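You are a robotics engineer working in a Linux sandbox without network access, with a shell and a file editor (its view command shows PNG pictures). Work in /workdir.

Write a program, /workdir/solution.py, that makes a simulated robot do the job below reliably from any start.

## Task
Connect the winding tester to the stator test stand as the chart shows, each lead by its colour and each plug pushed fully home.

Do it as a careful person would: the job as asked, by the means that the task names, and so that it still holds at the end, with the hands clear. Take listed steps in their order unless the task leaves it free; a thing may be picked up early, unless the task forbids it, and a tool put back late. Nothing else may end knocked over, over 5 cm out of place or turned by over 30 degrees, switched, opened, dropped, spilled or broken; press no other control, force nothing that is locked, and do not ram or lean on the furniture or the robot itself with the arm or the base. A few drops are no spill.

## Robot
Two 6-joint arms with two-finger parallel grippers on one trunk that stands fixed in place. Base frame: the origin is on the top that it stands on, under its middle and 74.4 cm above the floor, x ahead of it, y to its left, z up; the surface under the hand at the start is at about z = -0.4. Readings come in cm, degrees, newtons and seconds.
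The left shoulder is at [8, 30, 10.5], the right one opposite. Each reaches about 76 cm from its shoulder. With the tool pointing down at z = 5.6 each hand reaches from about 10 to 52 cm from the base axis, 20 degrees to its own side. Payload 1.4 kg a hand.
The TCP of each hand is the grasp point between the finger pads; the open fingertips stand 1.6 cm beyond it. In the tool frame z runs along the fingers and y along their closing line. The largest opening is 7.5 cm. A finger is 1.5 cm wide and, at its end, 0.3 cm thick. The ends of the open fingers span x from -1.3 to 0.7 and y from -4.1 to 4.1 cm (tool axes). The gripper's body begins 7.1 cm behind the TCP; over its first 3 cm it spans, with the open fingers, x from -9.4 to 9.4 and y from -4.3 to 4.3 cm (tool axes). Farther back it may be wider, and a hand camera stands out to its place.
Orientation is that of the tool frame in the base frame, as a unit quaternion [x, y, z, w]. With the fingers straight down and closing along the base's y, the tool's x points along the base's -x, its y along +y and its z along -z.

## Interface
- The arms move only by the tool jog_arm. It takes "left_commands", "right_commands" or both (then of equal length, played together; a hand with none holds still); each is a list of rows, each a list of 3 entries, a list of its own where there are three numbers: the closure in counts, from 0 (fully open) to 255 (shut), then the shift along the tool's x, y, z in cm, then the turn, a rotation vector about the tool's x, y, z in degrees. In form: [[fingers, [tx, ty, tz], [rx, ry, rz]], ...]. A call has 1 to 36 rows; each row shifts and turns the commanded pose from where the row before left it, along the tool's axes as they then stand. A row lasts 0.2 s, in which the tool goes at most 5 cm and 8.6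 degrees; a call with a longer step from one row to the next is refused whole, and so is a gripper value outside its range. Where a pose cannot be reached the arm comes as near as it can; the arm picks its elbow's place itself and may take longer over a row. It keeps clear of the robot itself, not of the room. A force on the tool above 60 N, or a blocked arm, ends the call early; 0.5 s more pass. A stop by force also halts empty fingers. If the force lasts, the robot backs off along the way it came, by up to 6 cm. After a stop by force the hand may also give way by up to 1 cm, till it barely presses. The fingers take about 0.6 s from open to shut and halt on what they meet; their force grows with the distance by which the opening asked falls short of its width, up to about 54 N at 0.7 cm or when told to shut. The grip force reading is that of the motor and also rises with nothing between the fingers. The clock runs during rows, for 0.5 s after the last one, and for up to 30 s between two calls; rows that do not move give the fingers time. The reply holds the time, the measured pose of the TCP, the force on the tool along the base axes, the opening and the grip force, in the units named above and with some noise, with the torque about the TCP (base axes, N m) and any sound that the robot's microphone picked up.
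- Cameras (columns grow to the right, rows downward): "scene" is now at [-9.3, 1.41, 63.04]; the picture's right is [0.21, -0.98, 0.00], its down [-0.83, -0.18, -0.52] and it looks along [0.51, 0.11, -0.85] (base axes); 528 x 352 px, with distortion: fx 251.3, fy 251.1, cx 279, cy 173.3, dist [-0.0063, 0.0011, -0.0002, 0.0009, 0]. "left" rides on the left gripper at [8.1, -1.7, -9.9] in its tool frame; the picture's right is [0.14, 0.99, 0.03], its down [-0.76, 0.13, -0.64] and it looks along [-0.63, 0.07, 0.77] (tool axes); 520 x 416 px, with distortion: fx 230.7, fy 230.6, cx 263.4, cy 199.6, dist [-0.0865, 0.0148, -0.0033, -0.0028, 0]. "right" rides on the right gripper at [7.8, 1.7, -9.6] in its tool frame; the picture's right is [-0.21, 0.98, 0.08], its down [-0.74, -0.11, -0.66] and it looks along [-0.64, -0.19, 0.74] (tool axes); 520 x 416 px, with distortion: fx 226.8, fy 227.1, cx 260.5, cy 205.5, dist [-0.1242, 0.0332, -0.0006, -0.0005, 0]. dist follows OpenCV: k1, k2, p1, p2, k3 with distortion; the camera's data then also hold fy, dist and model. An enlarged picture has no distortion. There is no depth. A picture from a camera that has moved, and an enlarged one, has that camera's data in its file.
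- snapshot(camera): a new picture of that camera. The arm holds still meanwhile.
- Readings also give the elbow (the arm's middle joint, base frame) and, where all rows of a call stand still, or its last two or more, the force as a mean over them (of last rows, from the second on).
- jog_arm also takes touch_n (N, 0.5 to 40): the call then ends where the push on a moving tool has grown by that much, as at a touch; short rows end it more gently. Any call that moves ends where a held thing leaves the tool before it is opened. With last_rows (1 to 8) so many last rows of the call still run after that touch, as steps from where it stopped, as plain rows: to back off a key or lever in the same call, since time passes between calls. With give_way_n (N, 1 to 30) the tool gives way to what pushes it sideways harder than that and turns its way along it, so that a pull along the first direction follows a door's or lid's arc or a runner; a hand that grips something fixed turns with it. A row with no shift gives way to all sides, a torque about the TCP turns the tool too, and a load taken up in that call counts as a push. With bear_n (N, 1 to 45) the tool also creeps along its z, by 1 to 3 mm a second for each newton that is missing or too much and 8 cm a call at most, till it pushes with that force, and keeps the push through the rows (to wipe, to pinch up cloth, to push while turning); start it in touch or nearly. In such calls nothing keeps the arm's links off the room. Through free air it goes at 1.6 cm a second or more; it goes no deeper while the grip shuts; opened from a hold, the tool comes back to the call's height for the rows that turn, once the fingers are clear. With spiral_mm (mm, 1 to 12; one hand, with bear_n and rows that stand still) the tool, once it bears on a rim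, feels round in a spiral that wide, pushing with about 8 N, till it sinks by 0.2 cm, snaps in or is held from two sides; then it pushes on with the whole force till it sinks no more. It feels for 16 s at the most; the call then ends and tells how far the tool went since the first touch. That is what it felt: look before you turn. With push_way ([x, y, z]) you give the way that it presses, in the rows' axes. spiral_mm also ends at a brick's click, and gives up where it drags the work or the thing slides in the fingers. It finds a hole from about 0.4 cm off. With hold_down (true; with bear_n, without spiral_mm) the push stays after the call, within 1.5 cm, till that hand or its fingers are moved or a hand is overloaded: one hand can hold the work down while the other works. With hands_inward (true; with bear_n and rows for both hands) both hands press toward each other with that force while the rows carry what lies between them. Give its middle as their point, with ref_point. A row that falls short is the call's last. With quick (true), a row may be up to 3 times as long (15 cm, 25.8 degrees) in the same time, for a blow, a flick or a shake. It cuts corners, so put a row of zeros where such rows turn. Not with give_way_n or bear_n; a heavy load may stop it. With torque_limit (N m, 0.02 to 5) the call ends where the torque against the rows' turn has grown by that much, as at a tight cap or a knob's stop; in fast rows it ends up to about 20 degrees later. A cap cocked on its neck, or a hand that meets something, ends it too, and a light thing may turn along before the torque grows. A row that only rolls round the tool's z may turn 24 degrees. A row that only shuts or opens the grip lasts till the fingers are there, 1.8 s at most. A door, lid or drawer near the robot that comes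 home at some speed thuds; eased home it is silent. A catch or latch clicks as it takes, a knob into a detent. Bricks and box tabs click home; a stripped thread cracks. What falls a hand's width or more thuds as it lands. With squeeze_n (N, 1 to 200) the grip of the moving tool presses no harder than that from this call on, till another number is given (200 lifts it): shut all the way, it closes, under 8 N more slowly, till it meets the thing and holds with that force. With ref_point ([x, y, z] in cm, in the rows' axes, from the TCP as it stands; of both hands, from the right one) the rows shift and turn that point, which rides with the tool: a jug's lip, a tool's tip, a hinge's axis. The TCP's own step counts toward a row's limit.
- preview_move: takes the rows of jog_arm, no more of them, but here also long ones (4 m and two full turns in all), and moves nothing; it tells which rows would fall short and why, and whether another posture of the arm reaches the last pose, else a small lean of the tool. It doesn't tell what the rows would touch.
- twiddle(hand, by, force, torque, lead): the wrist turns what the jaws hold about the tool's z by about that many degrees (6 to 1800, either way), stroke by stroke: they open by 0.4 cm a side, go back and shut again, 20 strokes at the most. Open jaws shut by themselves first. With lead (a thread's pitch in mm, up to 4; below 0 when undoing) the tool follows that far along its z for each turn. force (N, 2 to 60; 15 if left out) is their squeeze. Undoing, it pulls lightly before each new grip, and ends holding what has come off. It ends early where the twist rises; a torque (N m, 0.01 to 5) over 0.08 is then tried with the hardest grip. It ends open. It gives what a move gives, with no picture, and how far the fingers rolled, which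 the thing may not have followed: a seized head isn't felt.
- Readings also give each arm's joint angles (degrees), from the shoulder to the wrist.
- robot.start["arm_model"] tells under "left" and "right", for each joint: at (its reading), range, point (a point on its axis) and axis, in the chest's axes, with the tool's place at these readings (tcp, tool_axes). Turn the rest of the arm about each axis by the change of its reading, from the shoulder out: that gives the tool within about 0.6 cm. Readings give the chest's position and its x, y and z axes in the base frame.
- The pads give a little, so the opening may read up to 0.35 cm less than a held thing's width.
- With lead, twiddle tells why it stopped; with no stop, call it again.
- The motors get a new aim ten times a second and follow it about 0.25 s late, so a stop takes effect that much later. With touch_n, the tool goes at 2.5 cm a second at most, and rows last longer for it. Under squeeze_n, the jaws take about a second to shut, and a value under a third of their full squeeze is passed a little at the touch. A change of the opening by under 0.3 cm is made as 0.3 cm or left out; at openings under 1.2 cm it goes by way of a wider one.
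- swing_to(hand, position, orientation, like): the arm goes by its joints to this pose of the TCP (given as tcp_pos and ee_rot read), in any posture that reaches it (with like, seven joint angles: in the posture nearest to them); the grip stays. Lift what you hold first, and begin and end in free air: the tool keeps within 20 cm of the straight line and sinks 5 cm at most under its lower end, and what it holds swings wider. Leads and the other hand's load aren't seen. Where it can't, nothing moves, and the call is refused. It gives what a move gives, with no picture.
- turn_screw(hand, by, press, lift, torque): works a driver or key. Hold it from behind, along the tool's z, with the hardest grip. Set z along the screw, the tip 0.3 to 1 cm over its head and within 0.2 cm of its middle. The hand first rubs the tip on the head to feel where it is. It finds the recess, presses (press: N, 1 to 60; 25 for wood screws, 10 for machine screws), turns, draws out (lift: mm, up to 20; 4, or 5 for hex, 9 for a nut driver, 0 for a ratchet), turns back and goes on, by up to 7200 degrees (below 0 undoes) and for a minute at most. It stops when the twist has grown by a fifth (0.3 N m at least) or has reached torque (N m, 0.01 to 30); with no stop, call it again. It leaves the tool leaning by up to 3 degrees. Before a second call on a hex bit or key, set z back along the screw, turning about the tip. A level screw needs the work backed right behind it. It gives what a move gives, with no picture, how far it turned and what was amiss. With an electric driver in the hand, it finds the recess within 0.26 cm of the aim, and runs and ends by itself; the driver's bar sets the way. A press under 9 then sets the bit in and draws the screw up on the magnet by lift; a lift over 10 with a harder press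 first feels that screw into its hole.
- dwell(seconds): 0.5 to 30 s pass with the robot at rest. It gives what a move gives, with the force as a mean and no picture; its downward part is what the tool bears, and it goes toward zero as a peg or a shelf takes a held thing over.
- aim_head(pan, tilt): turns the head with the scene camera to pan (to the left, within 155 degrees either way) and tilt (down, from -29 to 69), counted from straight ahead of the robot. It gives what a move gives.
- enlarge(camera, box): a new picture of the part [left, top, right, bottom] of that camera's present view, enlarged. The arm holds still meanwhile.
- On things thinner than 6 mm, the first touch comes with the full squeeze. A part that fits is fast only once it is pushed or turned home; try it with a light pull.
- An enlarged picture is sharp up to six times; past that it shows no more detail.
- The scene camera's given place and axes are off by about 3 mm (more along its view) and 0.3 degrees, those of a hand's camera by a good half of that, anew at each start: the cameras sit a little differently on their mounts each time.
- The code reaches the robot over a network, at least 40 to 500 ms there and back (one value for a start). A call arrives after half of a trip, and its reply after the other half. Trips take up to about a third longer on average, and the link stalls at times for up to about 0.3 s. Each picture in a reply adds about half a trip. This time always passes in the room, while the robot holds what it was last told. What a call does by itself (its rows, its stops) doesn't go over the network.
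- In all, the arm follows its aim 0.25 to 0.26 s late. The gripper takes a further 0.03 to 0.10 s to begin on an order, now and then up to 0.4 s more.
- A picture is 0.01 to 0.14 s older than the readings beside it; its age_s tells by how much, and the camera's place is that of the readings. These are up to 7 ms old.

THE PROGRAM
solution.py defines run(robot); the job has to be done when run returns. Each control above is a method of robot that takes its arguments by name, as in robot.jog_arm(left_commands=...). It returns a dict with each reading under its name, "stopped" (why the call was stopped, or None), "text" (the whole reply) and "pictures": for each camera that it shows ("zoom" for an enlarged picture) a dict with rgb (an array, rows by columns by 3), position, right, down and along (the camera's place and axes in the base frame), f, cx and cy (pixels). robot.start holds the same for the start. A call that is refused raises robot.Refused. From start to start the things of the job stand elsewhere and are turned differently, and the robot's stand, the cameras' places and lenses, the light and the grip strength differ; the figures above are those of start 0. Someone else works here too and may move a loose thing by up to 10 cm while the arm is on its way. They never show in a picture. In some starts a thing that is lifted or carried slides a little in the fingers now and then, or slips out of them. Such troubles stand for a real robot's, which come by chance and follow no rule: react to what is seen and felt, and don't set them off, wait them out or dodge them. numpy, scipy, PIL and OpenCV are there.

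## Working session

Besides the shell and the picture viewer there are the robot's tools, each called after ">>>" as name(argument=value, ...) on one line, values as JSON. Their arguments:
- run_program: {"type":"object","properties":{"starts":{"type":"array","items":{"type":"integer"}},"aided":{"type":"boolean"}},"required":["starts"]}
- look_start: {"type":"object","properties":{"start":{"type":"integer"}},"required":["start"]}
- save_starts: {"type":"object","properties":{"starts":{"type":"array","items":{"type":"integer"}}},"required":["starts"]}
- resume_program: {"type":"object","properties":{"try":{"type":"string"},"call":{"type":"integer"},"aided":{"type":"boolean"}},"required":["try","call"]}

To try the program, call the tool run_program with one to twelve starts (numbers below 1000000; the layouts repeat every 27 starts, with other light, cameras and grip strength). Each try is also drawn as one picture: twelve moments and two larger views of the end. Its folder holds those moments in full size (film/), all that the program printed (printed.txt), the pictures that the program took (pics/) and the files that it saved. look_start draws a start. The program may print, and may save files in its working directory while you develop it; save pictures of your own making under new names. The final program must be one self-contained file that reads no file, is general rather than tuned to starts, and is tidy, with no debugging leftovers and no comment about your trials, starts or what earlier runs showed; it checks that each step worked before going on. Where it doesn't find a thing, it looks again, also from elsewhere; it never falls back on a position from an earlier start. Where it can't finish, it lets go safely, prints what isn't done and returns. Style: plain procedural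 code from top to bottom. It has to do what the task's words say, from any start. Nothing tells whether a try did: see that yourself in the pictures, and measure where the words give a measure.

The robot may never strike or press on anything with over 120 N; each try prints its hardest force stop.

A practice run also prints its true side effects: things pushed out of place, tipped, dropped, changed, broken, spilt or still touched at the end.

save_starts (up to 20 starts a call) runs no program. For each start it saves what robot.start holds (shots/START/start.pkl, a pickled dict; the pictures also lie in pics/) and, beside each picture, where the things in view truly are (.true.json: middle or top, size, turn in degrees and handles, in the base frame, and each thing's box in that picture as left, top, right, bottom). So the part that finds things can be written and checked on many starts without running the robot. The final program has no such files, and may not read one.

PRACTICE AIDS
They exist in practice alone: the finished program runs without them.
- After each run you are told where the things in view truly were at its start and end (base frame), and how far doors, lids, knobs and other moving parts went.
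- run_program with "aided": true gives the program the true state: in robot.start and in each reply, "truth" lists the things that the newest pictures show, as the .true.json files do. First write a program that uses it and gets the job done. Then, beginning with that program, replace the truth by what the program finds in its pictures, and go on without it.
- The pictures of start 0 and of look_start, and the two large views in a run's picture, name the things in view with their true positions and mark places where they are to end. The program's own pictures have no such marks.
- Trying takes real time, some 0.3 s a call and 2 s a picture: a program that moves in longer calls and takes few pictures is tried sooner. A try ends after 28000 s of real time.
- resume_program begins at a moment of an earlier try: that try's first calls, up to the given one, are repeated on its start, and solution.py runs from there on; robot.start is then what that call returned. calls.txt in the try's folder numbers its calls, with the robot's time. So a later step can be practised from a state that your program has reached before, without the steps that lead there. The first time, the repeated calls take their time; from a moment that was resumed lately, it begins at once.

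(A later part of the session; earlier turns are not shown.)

```bash
cd /workdir && wc -l parts/*.py && cat parts/70_plugging.py
```

```text
   194 parts/10_head.py
   173 parts/20_panels.py
   192 parts/30_plugs.py
   362 parts/40_arms.py
   160 parts/50_looking.py
    84 parts/55_chart.py
   253 parts/60_handling.py
   312 parts/70_plugging.py
   112 parts/80_freeing.py
   155 parts/90_job.py
  1997 total
# ---------------------------------------------------------------- plugging in
# A tip is the place of the pin's end, counted from the socket's mouth in the panel's axes.

def pin_end(cell):
    return np.array([(PLUG_HALF[0] + PIN_LENGTH) * cell["scale"], 0.0, 0.0])


def tool_for(cell, hand, mouth, tip):
    """The tool's pose that holds the plug square to the panel with its pin's end at tip."""
    return chain(chain(mouth, (tip - pin_end(cell), np.eye(3))), invert(cell[hand]["held"]))


def joints_for(cell, hand, mouth, tip):
    return solve(cell[hand]["fitted"], [tool_for(cell, hand, mouth, tip)])[0][0]


def sight_socket(cell, hand, device, colour):
    """The pose of the socket's mouth and the held plug's tip, as the hand's camera sees them."""
    panel = sight_panel(cell, hand, device)
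    if not panel:
        return None, None
    mouth = socket_pose(device, colour, panel)
    return mouth, place(chain(invert(mouth), chain(tool_pose(cell, hand), cell[hand]["held"])), pin_end(cell))


def socket_pose(device, colour, panel):
    return chain(panel, (socket_places(device)[device["sockets"][colour]], np.eye(3)))


def measure_held(cell, hand, colour):
    """Measures where the plug sits in the fingers. False if it doesn't sit as it was taken."""
    arm, tool = cell[hand], tool_pose(cell, hand)
    guess = chain(tool, arm["held"])
    view = close_up(cell, hand, guess[0], 5)
    pose, quality = fit_plug(cell, view, colour, guess, [0.4, 0.3, 0.3, 0.3, 0.05, 0.05], 0.6)
    note("held", colour, chain(invert(guess), pose)[0], quality, chain(invert(pose), tool)[0] - plugging_grip(cell)[0])  #DBG
    if quality < 0.2 or not holds_plug(cell, hand):
        return False
    pitched = fit_pitch(cell, view, pose, 4.0)
    arm["held"] = chain(invert(tool), pitched or pose)
    ahead, _, above = invert(arm["held"])[0] - plugging_grip(cell)[0]
    return bool(pitched or colour == "black") and -1.1 < ahead < 0.8 and above < 0.6


def inward_rates(arm, joints, mouth):
    """How many degrees each joint turns for a cm that the plug goes in."""
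    return np.linalg.solve(forward(arm["fitted"], joints)[2][0], np.r_[mouth[1][:, 0], 0, 0, 0])


def run_up(cell, hand, mouth, tip, ways):
    """Backs off and brings the pin's end to tip, each joint turning the way it will turn going in."""
    arm, goal = cell[hand], joints_for(cell, hand, mouth, tip)
    back = goal - ways * np.maximum(0.6 * np.abs(inward_rates(arm, goal, mouth)), 0.7)
    path = [read_joints(cell, hand) + leads(arm, -ways), back + leads(arm, -ways), back + leads(arm, ways)]
    return drive(cell, hand, path + list(np.linspace(back, goal, 4)[1:] + leads(arm, ways)), 1.5, rest=1)


def shove(cell, hand, mouth, tip, force, down):
    """Pushes the plug on with this force and wiggles it, so that the pin doesn't bind.

    Bearing down on it as well keeps the device from sliding on the bench."""
    arm, tip = cell[hand], tip + [0.15, 0, 0]
    pivot = chain(mouth, (tip - [max(tip[0] / 2, 0.2), 0, 0], np.eye(3)))
    tool = chain(invert(pivot), tool_for(cell, hand, mouth, tip))
    path, _ = solve(arm["fitted"], [chain(nudge(pivot, [0, 0, 0, 0, pitch, yaw]), tool) for pitch, yaw in WIGGLE])
    load = strain(arm, path[0], invert(tool)[0], mouth[1] @ [force, 0, -down])
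    return drive(cell, hand, path + load + leads(arm, np.sign(inward_rates(arm, path[0], mouth))), 0.6, rest=1)


def find_hole(cell, hand, device, colour, mouth):
    """Feeds the pin into the socket, drawing back after each miss. A pin that is in creeps on, but not down."""
    arm = cell[hand]
    ways = np.sign(inward_rates(arm, joints_for(cell, hand, mouth, np.zeros(3)), mouth))
    trim, across = np.zeros(3), np.array([0, 1, 1])
    for aside, up in HOLE_SEARCH:
        wanted = np.array([-0.85, aside, up + 0.1])
        for _ in range(4):
            if not run_up(cell, hand, mouth, wanted + trim, ways):
                return False
            mouth, tip = sight_socket(cell, hand, device, colour)
            if not mouth:
                return False
            note("line", tip - wanted)  #DBG
            trim -= (0.9 if np.linalg.norm(tip - wanted) > 0.35 else 0.55) * (tip - wanted)
            if np.linalg.norm((tip - wanted) * across) < 0.14:
                break
        drive(cell, hand, [joints_for(cell, hand, mouth, wanted + trim + [1.3, 0, 0]) + leads(arm, ways)], 0.25, rest=1)
        depths = []
        for force, down in ((2.5, 0.0), (4.0, 4.0), (0, 0)):
            mouth, tip = sight_socket(cell, hand, device, colour)
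            if not mouth:
                return False
            note("FED", colour, device["kind"], "wanted", wanted, "tip", tip, "next", force, down)  #DBG
            depths.append(tip[0])
            astray = np.linalg.norm((tip - wanted) * across)
            if astray > 0.35:
                break
            if tip[0] > 0.25 or not force and astray < 0.2 and tip[0] > np.clip(depths[0] + 0.03, -0.4, 0.1):
                return True
            if force and not shove(cell, hand, mouth, tip, force, down):
                return False
        trim -= 0.3 * np.clip(tip - wanted, -0.3, 0.3) * across
    return False


def pinches(hand, stand):
    """Holds on the rim of the stator's core, from the hand's side."""
    for around, tilt, askew in itertools.product(range(-10, 61, 10), range(50, 101, 5), (0, 5, 10)):
        axes = stand["pose"][1] @ hand_axes(SIDE[hand] * (askew - 90), tilt)
        rim = on_device(stand, STATOR_MIDDLE + turn([-SIDE[hand] * around, 0, 0]) @ UP * (STATOR_RADIUS - 1))
        yield {"tool": (rim - axes @ FINGER_CORNER, axes), "opening": FULL_OPENING, "point": FINGER_CORNER,
               "way": unit([-1, 0, -0.6]), "merit": 2 - askew / 40 - abs(around - tilt + 90) / 150}


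def hooks(hand, tester, asides):
    """Holds with the side of the shut fingers over the rear edge of the tester's top."""
    for yaw, tilt, spin in itertools.product(range(0, 121, 10), range(20, 81, 6), range(-75, 76, 25)):
        axes = hand_axes(-SIDE[hand] * yaw, tilt) @ turn([0, 0, spin])
        ways = FINGER_RIDGES @ axes.T @ tester["pose"][1]
        slopes = np.degrees(np.arctan2(ways[:, 2], -ways[:, 0]))
        ridge, way = FINGER_RIDGES[slopes.argmin()], turn([0, slopes.min(), 0]) @ -UP
        point = FINGER_CORNER + ridge * [FINGER_SLOPE[1][0], 1, 0] + 2.0 * unit(ridge)
        for aside in asides if slopes.min() > 25 and ways[:, 2].min() > 0.3 else ():
            edge = on_device(tester, [DEVICE_DEPTH, aside, PANEL_HEIGHT["tester"]])
            yield {"tool": (edge - axes @ point, axes), "opening": 0.0, "point": point,
                   "way": way, "merit": way @ [-1.2, 0, -0.8] * (1 - abs(aside - asides[0]) / DEVICE_WIDTH)}


def presses(hand, tops):
    """Holds with the tips of the shut fingers on these points."""
    for top, yaw, tilt, spin in itertools.product(tops, range(0, 111, 10), range(20, 81, 6), range(-60, 61, 30)):
        axes = hand_axes(-SIDE[hand] * yaw, tilt) @ turn([0, 0, spin])
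        if (FINGER_RIDGES @ axes[2]).min() > 0.1:
            yield {"tool": (top - axes @ FINGER_CORNER, axes), "opening": 0.0, "point": FINGER_CORNER,
                   "way": unit([-0.1, 0, -1]), "merit": -0.4 * axes[2, 2]}


def ways_to_hold(hand, device, colour):
    if device["kind"] == "stand":
        return [*pinches(hand, device), *presses(hand, on_device(device, [STATOR_MIDDLE + STATOR_RADIUS * UP]))]
    asides = (2 - device["sockets"][colour]) * SOCKET_PITCH, 0, 6 * SIDE[hand]
    tops = list(itertools.product((7, 10), asides[:2], [PANEL_HEIGHT["tester"]]))
    return [*hooks(hand, device, asides), *presses(hand, on_device(device, tops))]


def choose_hold(cell, hand, device, colour, working):
    """Merit and hold for this hand on the device, beside the other arm's working joints. Without a hold, 0 and None."""
    arm, holds = cell[hand], ways_to_hold(hand, device, colour)
    joints, room = solve(arm["fitted"], [hold["tool"] for hold in holds])
    room = np.minimum(room, 3 + solve(arm["fitted"], [shifted(hold["tool"], 3.5 * UP) for hold in holds])[1])
    beside = arm_cloud(cell[OTHER[hand]], working, 2 * PLUG_HALF[1])
    best = 0.0, None
    for index in sorted(np.flatnonzero(room > 4), key=lambda index: -holds[index]["merit"]):
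        hold = holds[index]
        if hold["merit"] + 1 < best[0]:
            break
        centres, radii = arm_cloud(arm, joints[index], hold["opening"])
        fingers = place(invert(hold["tool"]), centres)[..., 2] > -5.3
        easy = min((room[index] - 3) / 6, (cloud_gap((centres, radii), beside)[0] + 0.5) / 3,
                   (room_at(cell, centres) - radii)[~fingers].min() / 1.8, 1)
        if easy > 0.25 and easy + hold["merit"] > best[0]:
            best = easy + hold["merit"], hold
            hold["dbg"] = f"r{room[index]:.0f}a{cloud_gap((centres, radii), beside)[0]:.1f}c{(room_at(cell, centres) - radii)[~fingers].min():.1f}", joints[index].round()  #DBG
    note("hold", hand, best[0], best[1] and (best[1]["dbg"], best[1]["way"]))  #DBG
    return best


def plugging_hand(cell, device, colour):
    """The hand that is to plug this lead in, so that the other can hold the device."""
    mouth = socket_pose(device, colour, device["pose"])
    tools = [chain(chain(mouth, ([-back, 0, 0], np.eye(3))), plugging_grip(cell)) for back in (6, 1.5, -3)]
    merits = {}
    for hand in HANDS:
        joints, room = solve(cell[hand]["fitted"], tools)
        merits[hand] = (min(room.min() / 12, 1) + choose_hold(cell, OTHER[hand], device, colour, joints[1])[0] / 5
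                        - np.linalg.norm(mouth[0] - cell[hand]["model"]["points"][0]) / 100)
    note("hands", colour, device["kind"], merits)  #DBG
    return max(HANDS, key=merits.get)


def bear(cell, hand, device, hold, push_force):
    """Bears on the device as hard as the hold allows without outdoing a push on the panel."""
    arm = cell[hand]
    joints = solve(arm["fitted"], [hold["tool"]])[0][0]
    load = strain(arm, joints, hold["point"], device["pose"][1] @ hold["way"] * min(push_force / -hold["way"][0], 30))
    tool, point = hold["tool"], hold["point"]  #DBG
    aim = np.clip(joints + leads(arm, 0) + load, *(arm["model"]["range"] + [1, -1]).T)
    if np.abs(aim - arm["aim"]).max() < 0.1: return True  #DBG
    ok = drive(cell, hand, [aim], 1.0, rest=1); note("bear", push_force, load.round(), device["pose"][1].T @ (place(tool_pose(cell, hand), point) - place(tool, point)), cell["reply"][hand + "_contact_force"]); return ok  #DBG
    return np.allclose(aim, arm["aim"]) or drive(cell, hand, [aim], 1.0, rest=1)


def push(cell, hand, device, colour, forces, bearing, hold=None):
    """Pushes ever harder, bearing down with a share of the force, and tells how that ends.

    The plug snaps "home", or is "stuck", or its pin skids "beside" the hole, or it has "slipped" in the fingers,
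    or the device "slides"."""
    snaps, state = cell["snaps"], "slipped"
    mouth, first = sight_socket(cell, hand, device, colour)
    tip = first
    for before, force in zip((0, *forces), forces):
        down = max(min(bearing * force, 16 * bearing), 1.3 * (force - 20))
        was = mouth, tip
        if not (mouth and (not hold or bear(cell, OTHER[hand], device, hold, force - 1))
                and shove(cell, hand, mouth, tip, force, down)):
            break
        mouth, tip = sight_socket(cell, hand, device, colour)
        if not mouth:
            break
        note("PUSH", colour, device["kind"], force, tip, gap(was[0], mouth)[[0, 1, 5]], turn_vector(mouth[1].T @ chain(tool_pose(cell, hand), cell[hand]["held"])[1]).round(1))  #DBG
        if cell["snaps"] > snaps:
            note("SNAP", colour, device["kind"], force)  #DBG
            shove(cell, hand, mouth, tip, 0.75 * force, down)
            break
        if np.linalg.norm((tip - first)[1:]) > 0.3 or tip[0] > PIN_LENGTH + 0.4 or force >= 20 and tip[0] < 0.3:
            state = "beside" if was[1][0] < 0.6 else "slipped"
            note("!!", state, force)  #DBG
            break
        if chain(invert(was[0]), mouth)[0][0] > 0.2 + 0.04 * (force - before):
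            note("!! slid", force, round(chain(invert(was[0]), mouth)[0][0], 1))  #DBG
            device["slides_at"], state = min(device["slides_at"], max(force, 8)), "slides"
            break
    else:
        state = "stuck"
    for share, each in itertools.product((0.2, 0.25, 0.33, 0.5, 1) if hold else (), HANDS):
        relax(cell, each, share)
    relax(cell, hand)
    return "home" if cell["snaps"] > snaps else state


def press_home(cell, hand, device, colour):
    """Like push, up to the full force. If the device gives way, the other hand holds it."""
    alone = [force for force in PUSHES if force < min(device["slides_at"] - 1, 29)]
    state = push(cell, hand, device, colour, alone, 0.8)
    if state not in ("stuck", "slides"):
        return state
    other = OTHER[hand]
    device["pose"] = level(sight_panel(cell, hand, device) or device["pose"])
    _, hold = choose_hold(cell, other, device, colour, read_joints(cell, hand))
    if hold:
        cell[other]["opening"] = hold["opening"]
    if not hold or not travel(cell, other, shifted(hold["tool"], 3.5 * UP)):
        note("!! no hold")  #DBG
        return push(cell, hand, device, colour, PUSHES, 1.3)
    if glide(cell, other, hold["tool"], 0.7):
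        note("touch", tool_pose(cell, other)[0] - hold["tool"][0], hold["way"])  #DBG
        snapshot(cell, other)  #DBG
        if set_fingers(cell, other, 0.0) > hold["opening"] - 4:
            snapshot(cell, "scene"); snapshot(cell, other); note("shut", cell["reply"][other + "_width"])  #DBG
            state = push(cell, hand, device, colour, PUSHES, 0.6, hold)
        set_fingers(cell, other, hold["opening"])
    glide(cell, other, shifted(hold["tool"], 3.5 * UP))
    park(cell, other)
    return state


def leave_socket(cell, hand, device):
    relax(cell, hand)
    set_fingers(cell, hand, PICK_OPENING)
    cell[hand]["held"] = None
    glide(cell, hand, shifted(tool_pose(cell, hand), device["pose"][1] @ [-2.5, 0, 4.5]))


def plug_in(cell, hand, device, colour):
    """Takes the held plug to its socket and pushes it in. False if it isn't home."""
    before = shifted(tool_for(cell, hand, socket_pose(device, colour, device["pose"]), np.array([-2.0, 0, 0])), 2.5 * UP)
    if not travel(cell, hand, before, 2.5) or not measure_held(cell, hand, colour):
        note("!! not held")  #DBG
        return False
    mouth, _ = sight_socket(cell, hand, device, colour)
    snaps, state = cell["snaps"], "beside"
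    found = (mouth and glide(cell, hand, tool_for(cell, hand, mouth, np.array([-1.3, 0, 0])), 1.0)
             and find_hole(cell, hand, device, colour, mouth))
    if cell["snaps"] > snaps:
        state = "home"
    elif found:
        state = press_home(cell, hand, device, colour)
    if state == "beside":
        relax(cell, hand)
        glide(cell, hand, shifted(tool_pose(cell, hand), -1.5 * device["pose"][1][:, 0]))
        glide(cell, hand, before)
        return False
    device["plugged"][colour] = state == "home"
    note("PLUGGED", colour, device["kind"], device["plugged"][colour])  #DBG
    leave_socket(cell, hand, device)
    return device["plugged"][colour]


def press_again(cell, hand, device, colour):
    """Takes a new grip on a plug that stands out of its socket and pushes it in. False if it isn't home."""
    arm = cell[hand]
    plug = np.array([1.0, 0, 0]) - pin_end(cell), np.eye(3)
    grip = chain(plug, plugging_grip(cell))
    arm["opening"] = PICK_OPENING
    note("== AGAIN", colour, device["kind"])  #DBG
    if not travel(cell, hand, chain(socket_pose(device, colour, device["pose"]), shifted(grip, [-2.5, 0, 4.5]))):
        return False
    for shift in ([-0.5, 0, 2.0], [0, 0, 0]):
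        panel = sight_panel(cell, hand, device)
        if not panel or not glide(cell, hand, chain(socket_pose(device, colour, panel), shifted(grip, shift)), 1.0, 0.12):
            break
    else:
        set_fingers(cell, hand, 0.0)
        panel = sight_panel(cell, hand, device)
        if panel and holds_plug(cell, hand):
            arm["held"] = chain(invert(tool_pose(cell, hand)), chain(socket_pose(device, colour, panel), plug))
            device["plugged"][colour] = press_home(cell, hand, device, colour) in ("home", "stuck")
    note("PLUGGED", colour, device["kind"], device["plugged"][colour])  #DBG
    leave_socket(cell, hand, device)
    return device["plugged"][colour]
```

```bash
cd /workdir && cat parts/60_handling.py
```

```text
# ---------------------------------------------------------------- picking up and laying down
# A grip is the tool's pose in the frame of a plug that lies on the bench.

def grip_pose(cell, axes, along=0.0):
    """The grip whose pads lie that far ahead of their place for plugging, with the fingertips clear of the bench."""
    tips = np.array([FINGER_CORNER + [-x, side * (PICK_OPENING / 2 + 0.3), 0]
                     for x in (0, FINGER_SLOPE[1][0]) for side in (-1, 1)]) @ axes.T
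    x, _, z = PLUGGING_PAD - axes @ PAD
    return np.array([x + along, -tips[:, 1].mean(), max(z, 0.05 - tips[:, 2].min()) - PLUG_HALF[2] * cell["scale"]]), axes


def plugging_grip(cell):
    """Leaning back so far that the gripper stays behind the plug's front."""
    return grip_pose(cell, hand_axes(0, PLUGGING_TILT))


def ease(cell, hand, tools):
    """For each pose of the tool, from 0 to 1, how easily the hand gets there; below 0 if it doesn't."""
    joints, room = solve(cell[hand]["fitted"], tools)
    return np.minimum(np.minimum((room - 3) / 12, (clearance(cell, hand, joints, PICK_OPENING) - 0.3) / 1.5), 1)


def times_tried(cell, hand, tools):
    """For each pose of the tool, how often the hand has gone there for a plug since the last one went home."""
    return np.array([sum(np.linalg.norm(tool[0] - tried[0]) < 3 and np.trace(tool[1].T @ tried[1]) > 2.88
                         for tried in cell[hand]["tried"]) for tool in tools])


def meets_body(cell, hand, tool):
    """Whether the robot would stop the hand short of this pose, to keep it off its own body."""
    arm = cell[hand]
    rows = rows_through(arm, solve(arm["fitted"], [raised(tool, HOVER), shifted(tool, [-0.5, 0, -0.3])])[0])
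    text = cell["robot"].preview_move(**{f"{hand}_commands": rows})["text"]
    if "every" not in text: note("preview", text)  #DBG
    return bool(re.search(r"row 2: [^;)]*body", text))


def ready_to_plug(cell, hand, colour, plug):
    """Whether the hand can take the plug with the plugging grip where it lies."""
    tool = chain(plug, plugging_grip(cell))
    around = place(plug, list(itertools.product(np.arange(-2, 2.1, 0.5), np.arange(-1.5, 1.6, 0.5), [0])))
    room = sample(room_on_bench(cell, colour), map_pixels(around)).min()
    note("ready?", ease(cell, hand, [tool, shifted(tool, HOVER * UP)]), room)  #DBG
    return (room > 0.4 and ease(cell, hand, [tool, shifted(tool, HOVER * UP)]).min() > 0.2
            and not times_tried(cell, hand, [tool])[0] and not meets_body(cell, hand, tool))


def choose_grip(cell, wanted, colour, plug):
    """Merit, hand and grip of the best way to pick a plug up, the wanted hand first; None if there's none."""
    styles = np.array(list(itertools.product((0, 180), (-28, -14, 0, 14, 28, 42), (-24, -12, 0, 12, 24),
                                             (-0.4, 0, 0.3))))
    grips = [grip_pose(cell, hand_axes(flip, tilt, lean), along) for flip, tilt, lean, along in styles]
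    tools = [chain(plug, grip) for grip in grips]
    fingers = np.array(list(itertools.product((-0.6, -0.2, 0.2), (-1.5, -1.1, 0, 1.1, 1.5), [0])))
    spots = place(plug, fingers + np.outer(styles[:, 3], [1, 0, 0])[:, None])
    room = sample(room_on_bench(cell, colour), map_pixels(spots))
    merits = 2 * np.minimum(room, 0.4).mean(1) - np.abs(styles - [0, 14, 0, 0.3]) @ [0.008, 0.012, 0.04, 0.2]
    options = []
    for hand in HANDS:
        easy = np.minimum(ease(cell, hand, tools), ease(cell, hand, [raised(tool, HOVER) for tool in tools]))
        options += [(merit + each - 1.5 * (hand != wanted), hand, grip)
                    for merit, each, grip in zip(merits - times_tried(cell, hand, tools), easy, grips) if each > 0]
    while options:
        merit, hand, grip = max(options, key=lambda option: option[0])
        note("grip", merit, hand, styles[[g is grip for g in grips]])  #DBG
        if not meets_body(cell, hand, chain(plug, grip)):
            return merit, hand, grip
        options = [option for option in options if option[1] != hand or np.trace(option[2][1].T @ grip[1]) < 2.95]
    return None


def raised(tool, height):
    """The tool drawn up from a plug, without brushing it sideways."""
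    across = tool[1][:, 1]
    return shifted(tool, height * unit(UP - across[2] * across))


def free_spots(cell, colour, plug):
    """Poses for laying a plug down, as positions and axes, and how awkward each is."""
    grid = np.array(list(itertools.product(np.arange(18, 42, 2), np.arange(-42, 43, 2), np.arange(-90, 91, 15))))
    positions, axes = np.c_[grid[:, :2], np.full(len(grid), plug[0][2])], turn(np.outer(grid[:, 2], UP))
    around = np.array(list(itertools.product(np.arange(-3, 3.1), (-1.2, 0, 1.2), [0])))
    around = positions[:, None] + around @ axes.transpose(0, 2, 1)
    free = np.minimum(sample(room_on_bench(cell, colour), map_pixels(around)), room_at(cell, around) - 2).min(1)
    tail_shifts = positions - 8 * axes[:, :, 0] - place(plug, [-8, 0, 0])
    cost = (2 * np.maximum(2 - free, 0) ** 2 + 0.008 * np.abs(wrap(grid[:, 2] - heading(plug[1][:, 0])))
            + 0.08 * np.linalg.norm(tail_shifts, axis=1) + 0.1 * np.maximum(tail_shifts @ plug[1][:, 0], 0))
    for device in cell["devices"].values():
        for other in device["plugged"]:
            anchor = place(socket_pose(device, other, device["pose"]), [-6, 0, 0])
            cost += np.maximum(8 - np.linalg.norm(positions - anchor, axis=1), 0)
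            if other == colour:
                span = np.linalg.norm(positions - 4 * axes[:, :, 0] - anchor, axis=1)
                cost += np.maximum(span - 0.82 * CABLE_LENGTH * cell["scale"], 0) ** 2
    return positions, axes, cost


def choose_spot(cell, hand, spots, taker, grips, spring):
    """The least awkward spot where this hand can lay its plug and the taker can use one of the grips, or None.

    The cable may turn the plug by spring degrees once it is let go."""
    positions, axes, cost = spots
    for part in np.array_split(np.argsort(cost)[:np.sum(cost < cost.min() + 9)], 8):
        poses = list(zip(positions[part], axes[part]))
        if not poses:
            break
        laying = [ease(cell, hand, [shifted(chain(pose, invert(cell[hand]["held"])), rise * UP) for pose in poses])
                  for rise in (0, HOVER)]
        taking = [[ease(cell, taker, [chain(nudge(pose, [0, 0, 0, 0, 0, yaw]), grip) for pose in poses])
                   for yaw in {0, spring}] for grip in grips]
        easy = (np.minimum(np.min(laying, axis=0) + 0.25, np.max(taking, axis=0).min(0))
                - times_tried(cell, taker, [chain(pose, grips[0]) for pose in poses]))
        if easy.max() > 0.4:
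            best = np.where(easy > 0.4, cost[part] - easy, np.inf).argmin()
            note("spot", poses[best][0], heading(poses[best][1][:, 0]), cost[part][best], easy[best])  #DBG
            return poses[best]
    note("!! NO SPOT")  #DBG
    return None


def sight_plug(cell, hand, colour, guess, search):
    """The pose of a lying plug in the hand camera's picture, or None. The plug may be rolled onto its edge."""
    view = close_up(cell, hand, guess[0], 6 + 3 * search)
    doubt = [0.4 + search / 2, 0.4 + search / 2, 0.3, 12, 3, 3 + 5 * search]
    found, best = None, 0.4
    for roll, yaw in ((0, 0), (30, 0), (-30, 0), (0, 15), (0, -15)):
        pose, quality = fit_plug(cell, view, colour, guess, doubt, search, (roll, 0, yaw * search / 2))
        note("sight", colour, search, roll, yaw, "off", chain(invert(guess), pose)[0], turn_vector(guess[1].T @ pose[1]), quality)  #DBG
        merit = quality - 0.3 * max(abs(pose[0][2] - guess[0][2]) - 0.4, 0) - 0.05 * bool(roll or yaw)
        if merit > best:
            found, best = upright(pose), merit
        if best > 0.75:
            break
    STAT["merit"] = best  #DBG
    return found


def holds_plug(cell, hand):
    """Whether the fingers stand as wide as one plug."""
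    return -0.3 < cell["reply"][f"{hand}_width"] - 2 * PLUG_HALF[1] * cell["scale"] < 0.15


def record_grip(cell, hand, plug):
    """Records how a plug that lies between the fingers sits in the hand once they have squared it up."""
    position, axes = chain(invert(tool_pose(cell, hand)), plug)
    ahead, left = unit(axes[:, 0] * [1, 0, 1]), np.array([0, np.sign(axes[1, 1]), 0])
    cell[hand]["held"] = position * [1, 0, 1], np.array([ahead, left, np.cross(ahead, left)]).T
    note("rel", place(invert((position, axes)), PAD), np.degrees(np.arcsin(ahead[2])), cell["reply"][hand + "_contact_force"])  #DBG


def grasp(cell, hand, colour, guess, grip):
    """From close by, brings the fingers round a plug and shuts them. Tells where it lies, or None if they missed it."""
    arm = cell[hand]
    plug = sight_plug(cell, hand, colour, guess, 0.8) or guess
    tools = [chain(plug, grip), chain((plug[0], guess[1]), grip)]
    if not glide(cell, hand, tools[int(solve(arm["fitted"], tools)[1][0] < 3)], 0.7, within=0.12):
        return None
    plug = sight_plug(cell, hand, colour, plug, 0.5) or plug
    record_grip(cell, hand, plug)
    set_fingers(cell, hand, 0.0)
    if not holds_plug(cell, hand):
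        note("TAKE FAILED", cell["reply"][hand + "_width"])  #DBG
        snapshot(cell, hand)  #DBG
        arm["held"] = None
    return arm["held"] and plug


def take(cell, hand, colour, plug, grip):
    """Goes to a plug and grips it. Tells where it lies, or None if it isn't in the hand."""
    arm = cell[hand]
    arm["tried"].append(chain(plug, grip))
    arm["opening"] = PICK_OPENING + 1.0
    if not travel(cell, hand, raised(chain(plug, grip), HOVER)):
        return None
    plug = sight_plug(cell, hand, colour, plug, 2.0)
    if not plug or not glide(cell, hand, raised(chain(plug, grip), 2.4), within=0.15):
        note("TAKE FAILED", "unseen")  #DBG
        return None
    arm["opening"] = PICK_OPENING
    return grasp(cell, hand, colour, plug, grip)


def slip_out(cell, hand, colour, plug):
    """Draws a gripped plug lengthwise from under any cable that lies across it."""
    along = np.arange(-4.0, 3.6, 0.2)
    crossed = along[sample(room_on_bench(cell, colour), map_pixels(place(plug, np.outer(along, [1, 0, 0])))) < 0.3]
    if len(crossed):
        tool = tool_pose(cell, hand)
        fingers = place(invert(plug), place(tool, FINGER_CORNER * UP))[0]
        way = crossed[crossed > fingers].min() - 5.5 if crossed.max() > fingers else crossed.max() + 6.0
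        note("!! slip", round(way, 1))  #DBG
        goal = shifted(tool, plug[1] @ [way, 0, 0.3])
        if ease(cell, hand, [goal])[0] > 0:
            glide(cell, hand, goal)


def lift(cell, hand, height=HOVER):
    return glide(cell, hand, raised(tool_pose(cell, hand), height)) and holds_plug(cell, hand)


def set_down(cell, hand, spot):
    """Carries the plug to a spot on the bench and keeps hold of it."""
    goal = chain(spot, invert(cell[hand]["held"]))
    return (travel(cell, hand, shifted(goal, HOVER * UP), 2.5) and glide(cell, hand, goal, 1.0)
            and holds_plug(cell, hand))


def tip_back(cell, hand, colour):
    """Changes to the plugging grip: the lightly shut pads turn on the plug, which the bench keeps level."""
    arm, tool = cell[hand], tool_pose(cell, hand)
    plug = level(chain(tool, arm["held"]))
    tilt = np.degrees(np.arcsin(tool[1][:, 2] @ plug[1][:, 0]))
    pad = np.r_[place(tool, PAD)[:2], cell["table"] + PLUGGING_PAD[2]]
    turned = [plug[1] @ hand_axes(0, each) for each in (*np.linspace(tilt, PLUGGING_TILT + 9, 5), PLUGGING_TILT)]
    path, room = solve(arm["fitted"], [(pad - axes @ PAD, axes) for axes in turned])
    if room[-1] < 0:
        return False
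    path = path[room >= 0]
    ways = np.clip(np.diff(path, axis=0, prepend=path[:1]) / 0.3, -1, 1)
    aims = path + leads(arm, ways) + [strain(arm, joints, PAD, plug[1] @ [1.5, 0, -6]) for joints in path]
    tipped = jog(cell, hand, 3 * [arm["aim"]], squeeze_n=1) and drive(cell, hand, aims, 1.2, rest=1)
    note("pivot", tilt, room.min(), "pad", (place(tool_pose(cell, hand), PAD) - pad) @ plug[1], "grip", cell["reply"][hand + "_grip_force"], cell["reply"][hand + "_width"])  #DBG
    jog(cell, hand, 4 * [arm["aim"]], squeeze_n=200)
    along = place(invert(arm["held"]), PAD)[0]
    middle = np.r_[place(tool_pose(cell, hand), PAD)[:2], lying_height(cell)] - along * plug[1][:, 0]
    record_grip(cell, hand, (middle, plug[1]))
    return relax(cell, hand) and tipped and measure_held(cell, hand, colour)


def lay_ready(cell, hand, spots, taker, spring):
    """Carries the plug to one of the spots from which the taker can plug it in. False if it didn't get there."""
    spot = choose_spot(cell, hand, spots, taker, [plugging_grip(cell), grip_pose(cell, hand_axes(0, 14))], spring)
    note("!! laid")  #DBG
    return spot and set_down(cell, hand, spot)


def let_go(cell, hand):
    """Lays whatever the hand holds on the bench below it, opens the fingers and draws them up."""
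    arm = cell[hand]
    if arm["held"] and cell["reply"][f"{hand}_width"] > 0.5:
        plug = chain(tool_pose(cell, hand), arm["held"])
        backs = np.outer(np.arange(12), [-1, 0, 0])
        below = plug[0] * [1, 1, 0] + (lying_height(cell) + 0.3) * UP + backs
        best = np.minimum(room_at(cell, below), 7).argmax()
        glide(cell, hand, shifted(tool_pose(cell, hand), backs[best]))
        glide(cell, hand, shifted(tool_pose(cell, hand), (below[best] - plug[0]) * UP), 1.0)
    if arm["opening"] < PICK_OPENING:
        set_fingers(cell, hand, PICK_OPENING)
    arm["held"] = None
    if tool_pose(cell, hand)[0][2] < cell["table"] + HOVER:
        glide(cell, hand, raised(tool_pose(cell, hand), HOVER))
```

```bash
cd /workdir && cat dev/w.py; cat dev/ed.py; cat dev/build.py; cat dev/r.py
```

```text
import pickle
FROM=['']; VAR=[0.8,0.6,[(0,0,0),(0,2.5,0),(0,-2.5,0),(0,0,0),(0,0,1.5),(0,0,-1.5),(0,0,0)]]; FS=[PUSHES[:13]]
def xshove(cell, hand, mouth, tip, force, down):
    arm, tip = cell[hand], tip + [0.15, 0, 0]
    pivot = chain(mouth, (tip - [max(tip[0] / 2, 0.2), 0, 0], np.eye(3)))
    tool = chain(invert(pivot), tool_for(cell, hand, mouth, tip))
    path, _ = solve(arm["fitted"], [chain(nudge(pivot, [0, 0, 0, *w]), tool) for w in VAR[2]])
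    load = [strain(arm, q, invert(tool)[0], mouth[1] @ [force, 0, -down]) for q in path]
    return drive(cell, hand, path + load + leads(arm, np.sign(inward_rates(arm, path[0], mouth))), VAR[1], rest=1)
def press_home(cell,hand,device,colour):
    pickle.dump(({k:v for k,v in cell.items() if k not in('robot','maps')},hand,device['kind'],colour),open(f"at_{STAT['calls']}.pkl",'wb'))
    print('at',STAT['calls'])
    mouth,tip=sight_socket(cell,hand,device,colour); first=mouth; snaps=cell['snaps']; o=''
    for f in FS[0]:
        xshove(cell,hand,mouth,tip,f,min(f,16)*VAR[0]); F=-np.array(cell['reply'][hand+'_contact_force'])@mouth[1]
        mouth,tip=sight_socket(cell,hand,device,colour)
        o+=f" {f}({F[0]:.0f}):{tip[0]:.2f}"; note('PUSH',colour,device['kind'],f,tip,gap(first,mouth)[[0,1,5]],turn_vector(mouth[1].T @ chain(tool_pose(cell, hand), cell[hand]["held"])[1]).round(1))
        if cell['snaps']>snaps or gap(first,mouth)[0]>1.5: break
    print(o,'SNAP'*(cell['snaps']>snaps)); raise ValueError
def run(robot):
    c=pickle.load(open('/workdir/runs/'+FROM[0]+'.pkl','rb'))
    try:
        if isinstance(c,dict): c['robot']=robot; connect_leads(c)
        else: c[0]['robot']=robot; press_home(c[0],c[1],c[0]['devices'][c[2]],c[3])
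    except ValueError: pass
def sub(path,old,new,count=1):
    p='/workdir/parts/'+path; s=open(p).read()
    assert s.count(old)>=1,(path,old)
    assert count!=1 or s.count(old)==1,(path,old,s.count(old))
    open(p,'w').write(s.replace(old,new))
def func(path,name,new):
    import re
    p='/workdir/parts/'+path; s=open(p).read()
    i=s.index(f'def {name}('); m=re.search(r'\n\n\n(?=def |# ---|$)',s[i:]); j=i+m.end()
    open(p,'w').write(s[:i]+(new.strip('\n')+'\n\n\n' if new else '')+s[j:])
import sys,glob
# build.py [final | dev] [file.py ...] ["python line" ...]
args=sys.argv[1:]
s=''.join(open(f).read() for f in sorted(glob.glob('/workdir/parts/*.py')))
if 'final' in args: s=''.join(l for l in s.splitlines(True) if not l.rstrip().endswith('#DBG')).rstrip()+'\n'
else:
    s+=''.join(open(f).read() for f in args if f.endswith('.py'))
    s+=open('/workdir/dev/prelude.py').read()
    s+=''.join(a+'\n' for a in args if '=' in a)
compile(s,'solution.py','exec'); open('/workdir/solution.py','w').write(s); print(args,len(s.splitlines()),'lines')

import pickle
FROM=['']
def run(robot):
    cell=pickle.load(open('/workdir/runs/'+FROM[0]+'.pkl','rb')); cell['robot']=robot
    connect_leads(cell)
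```

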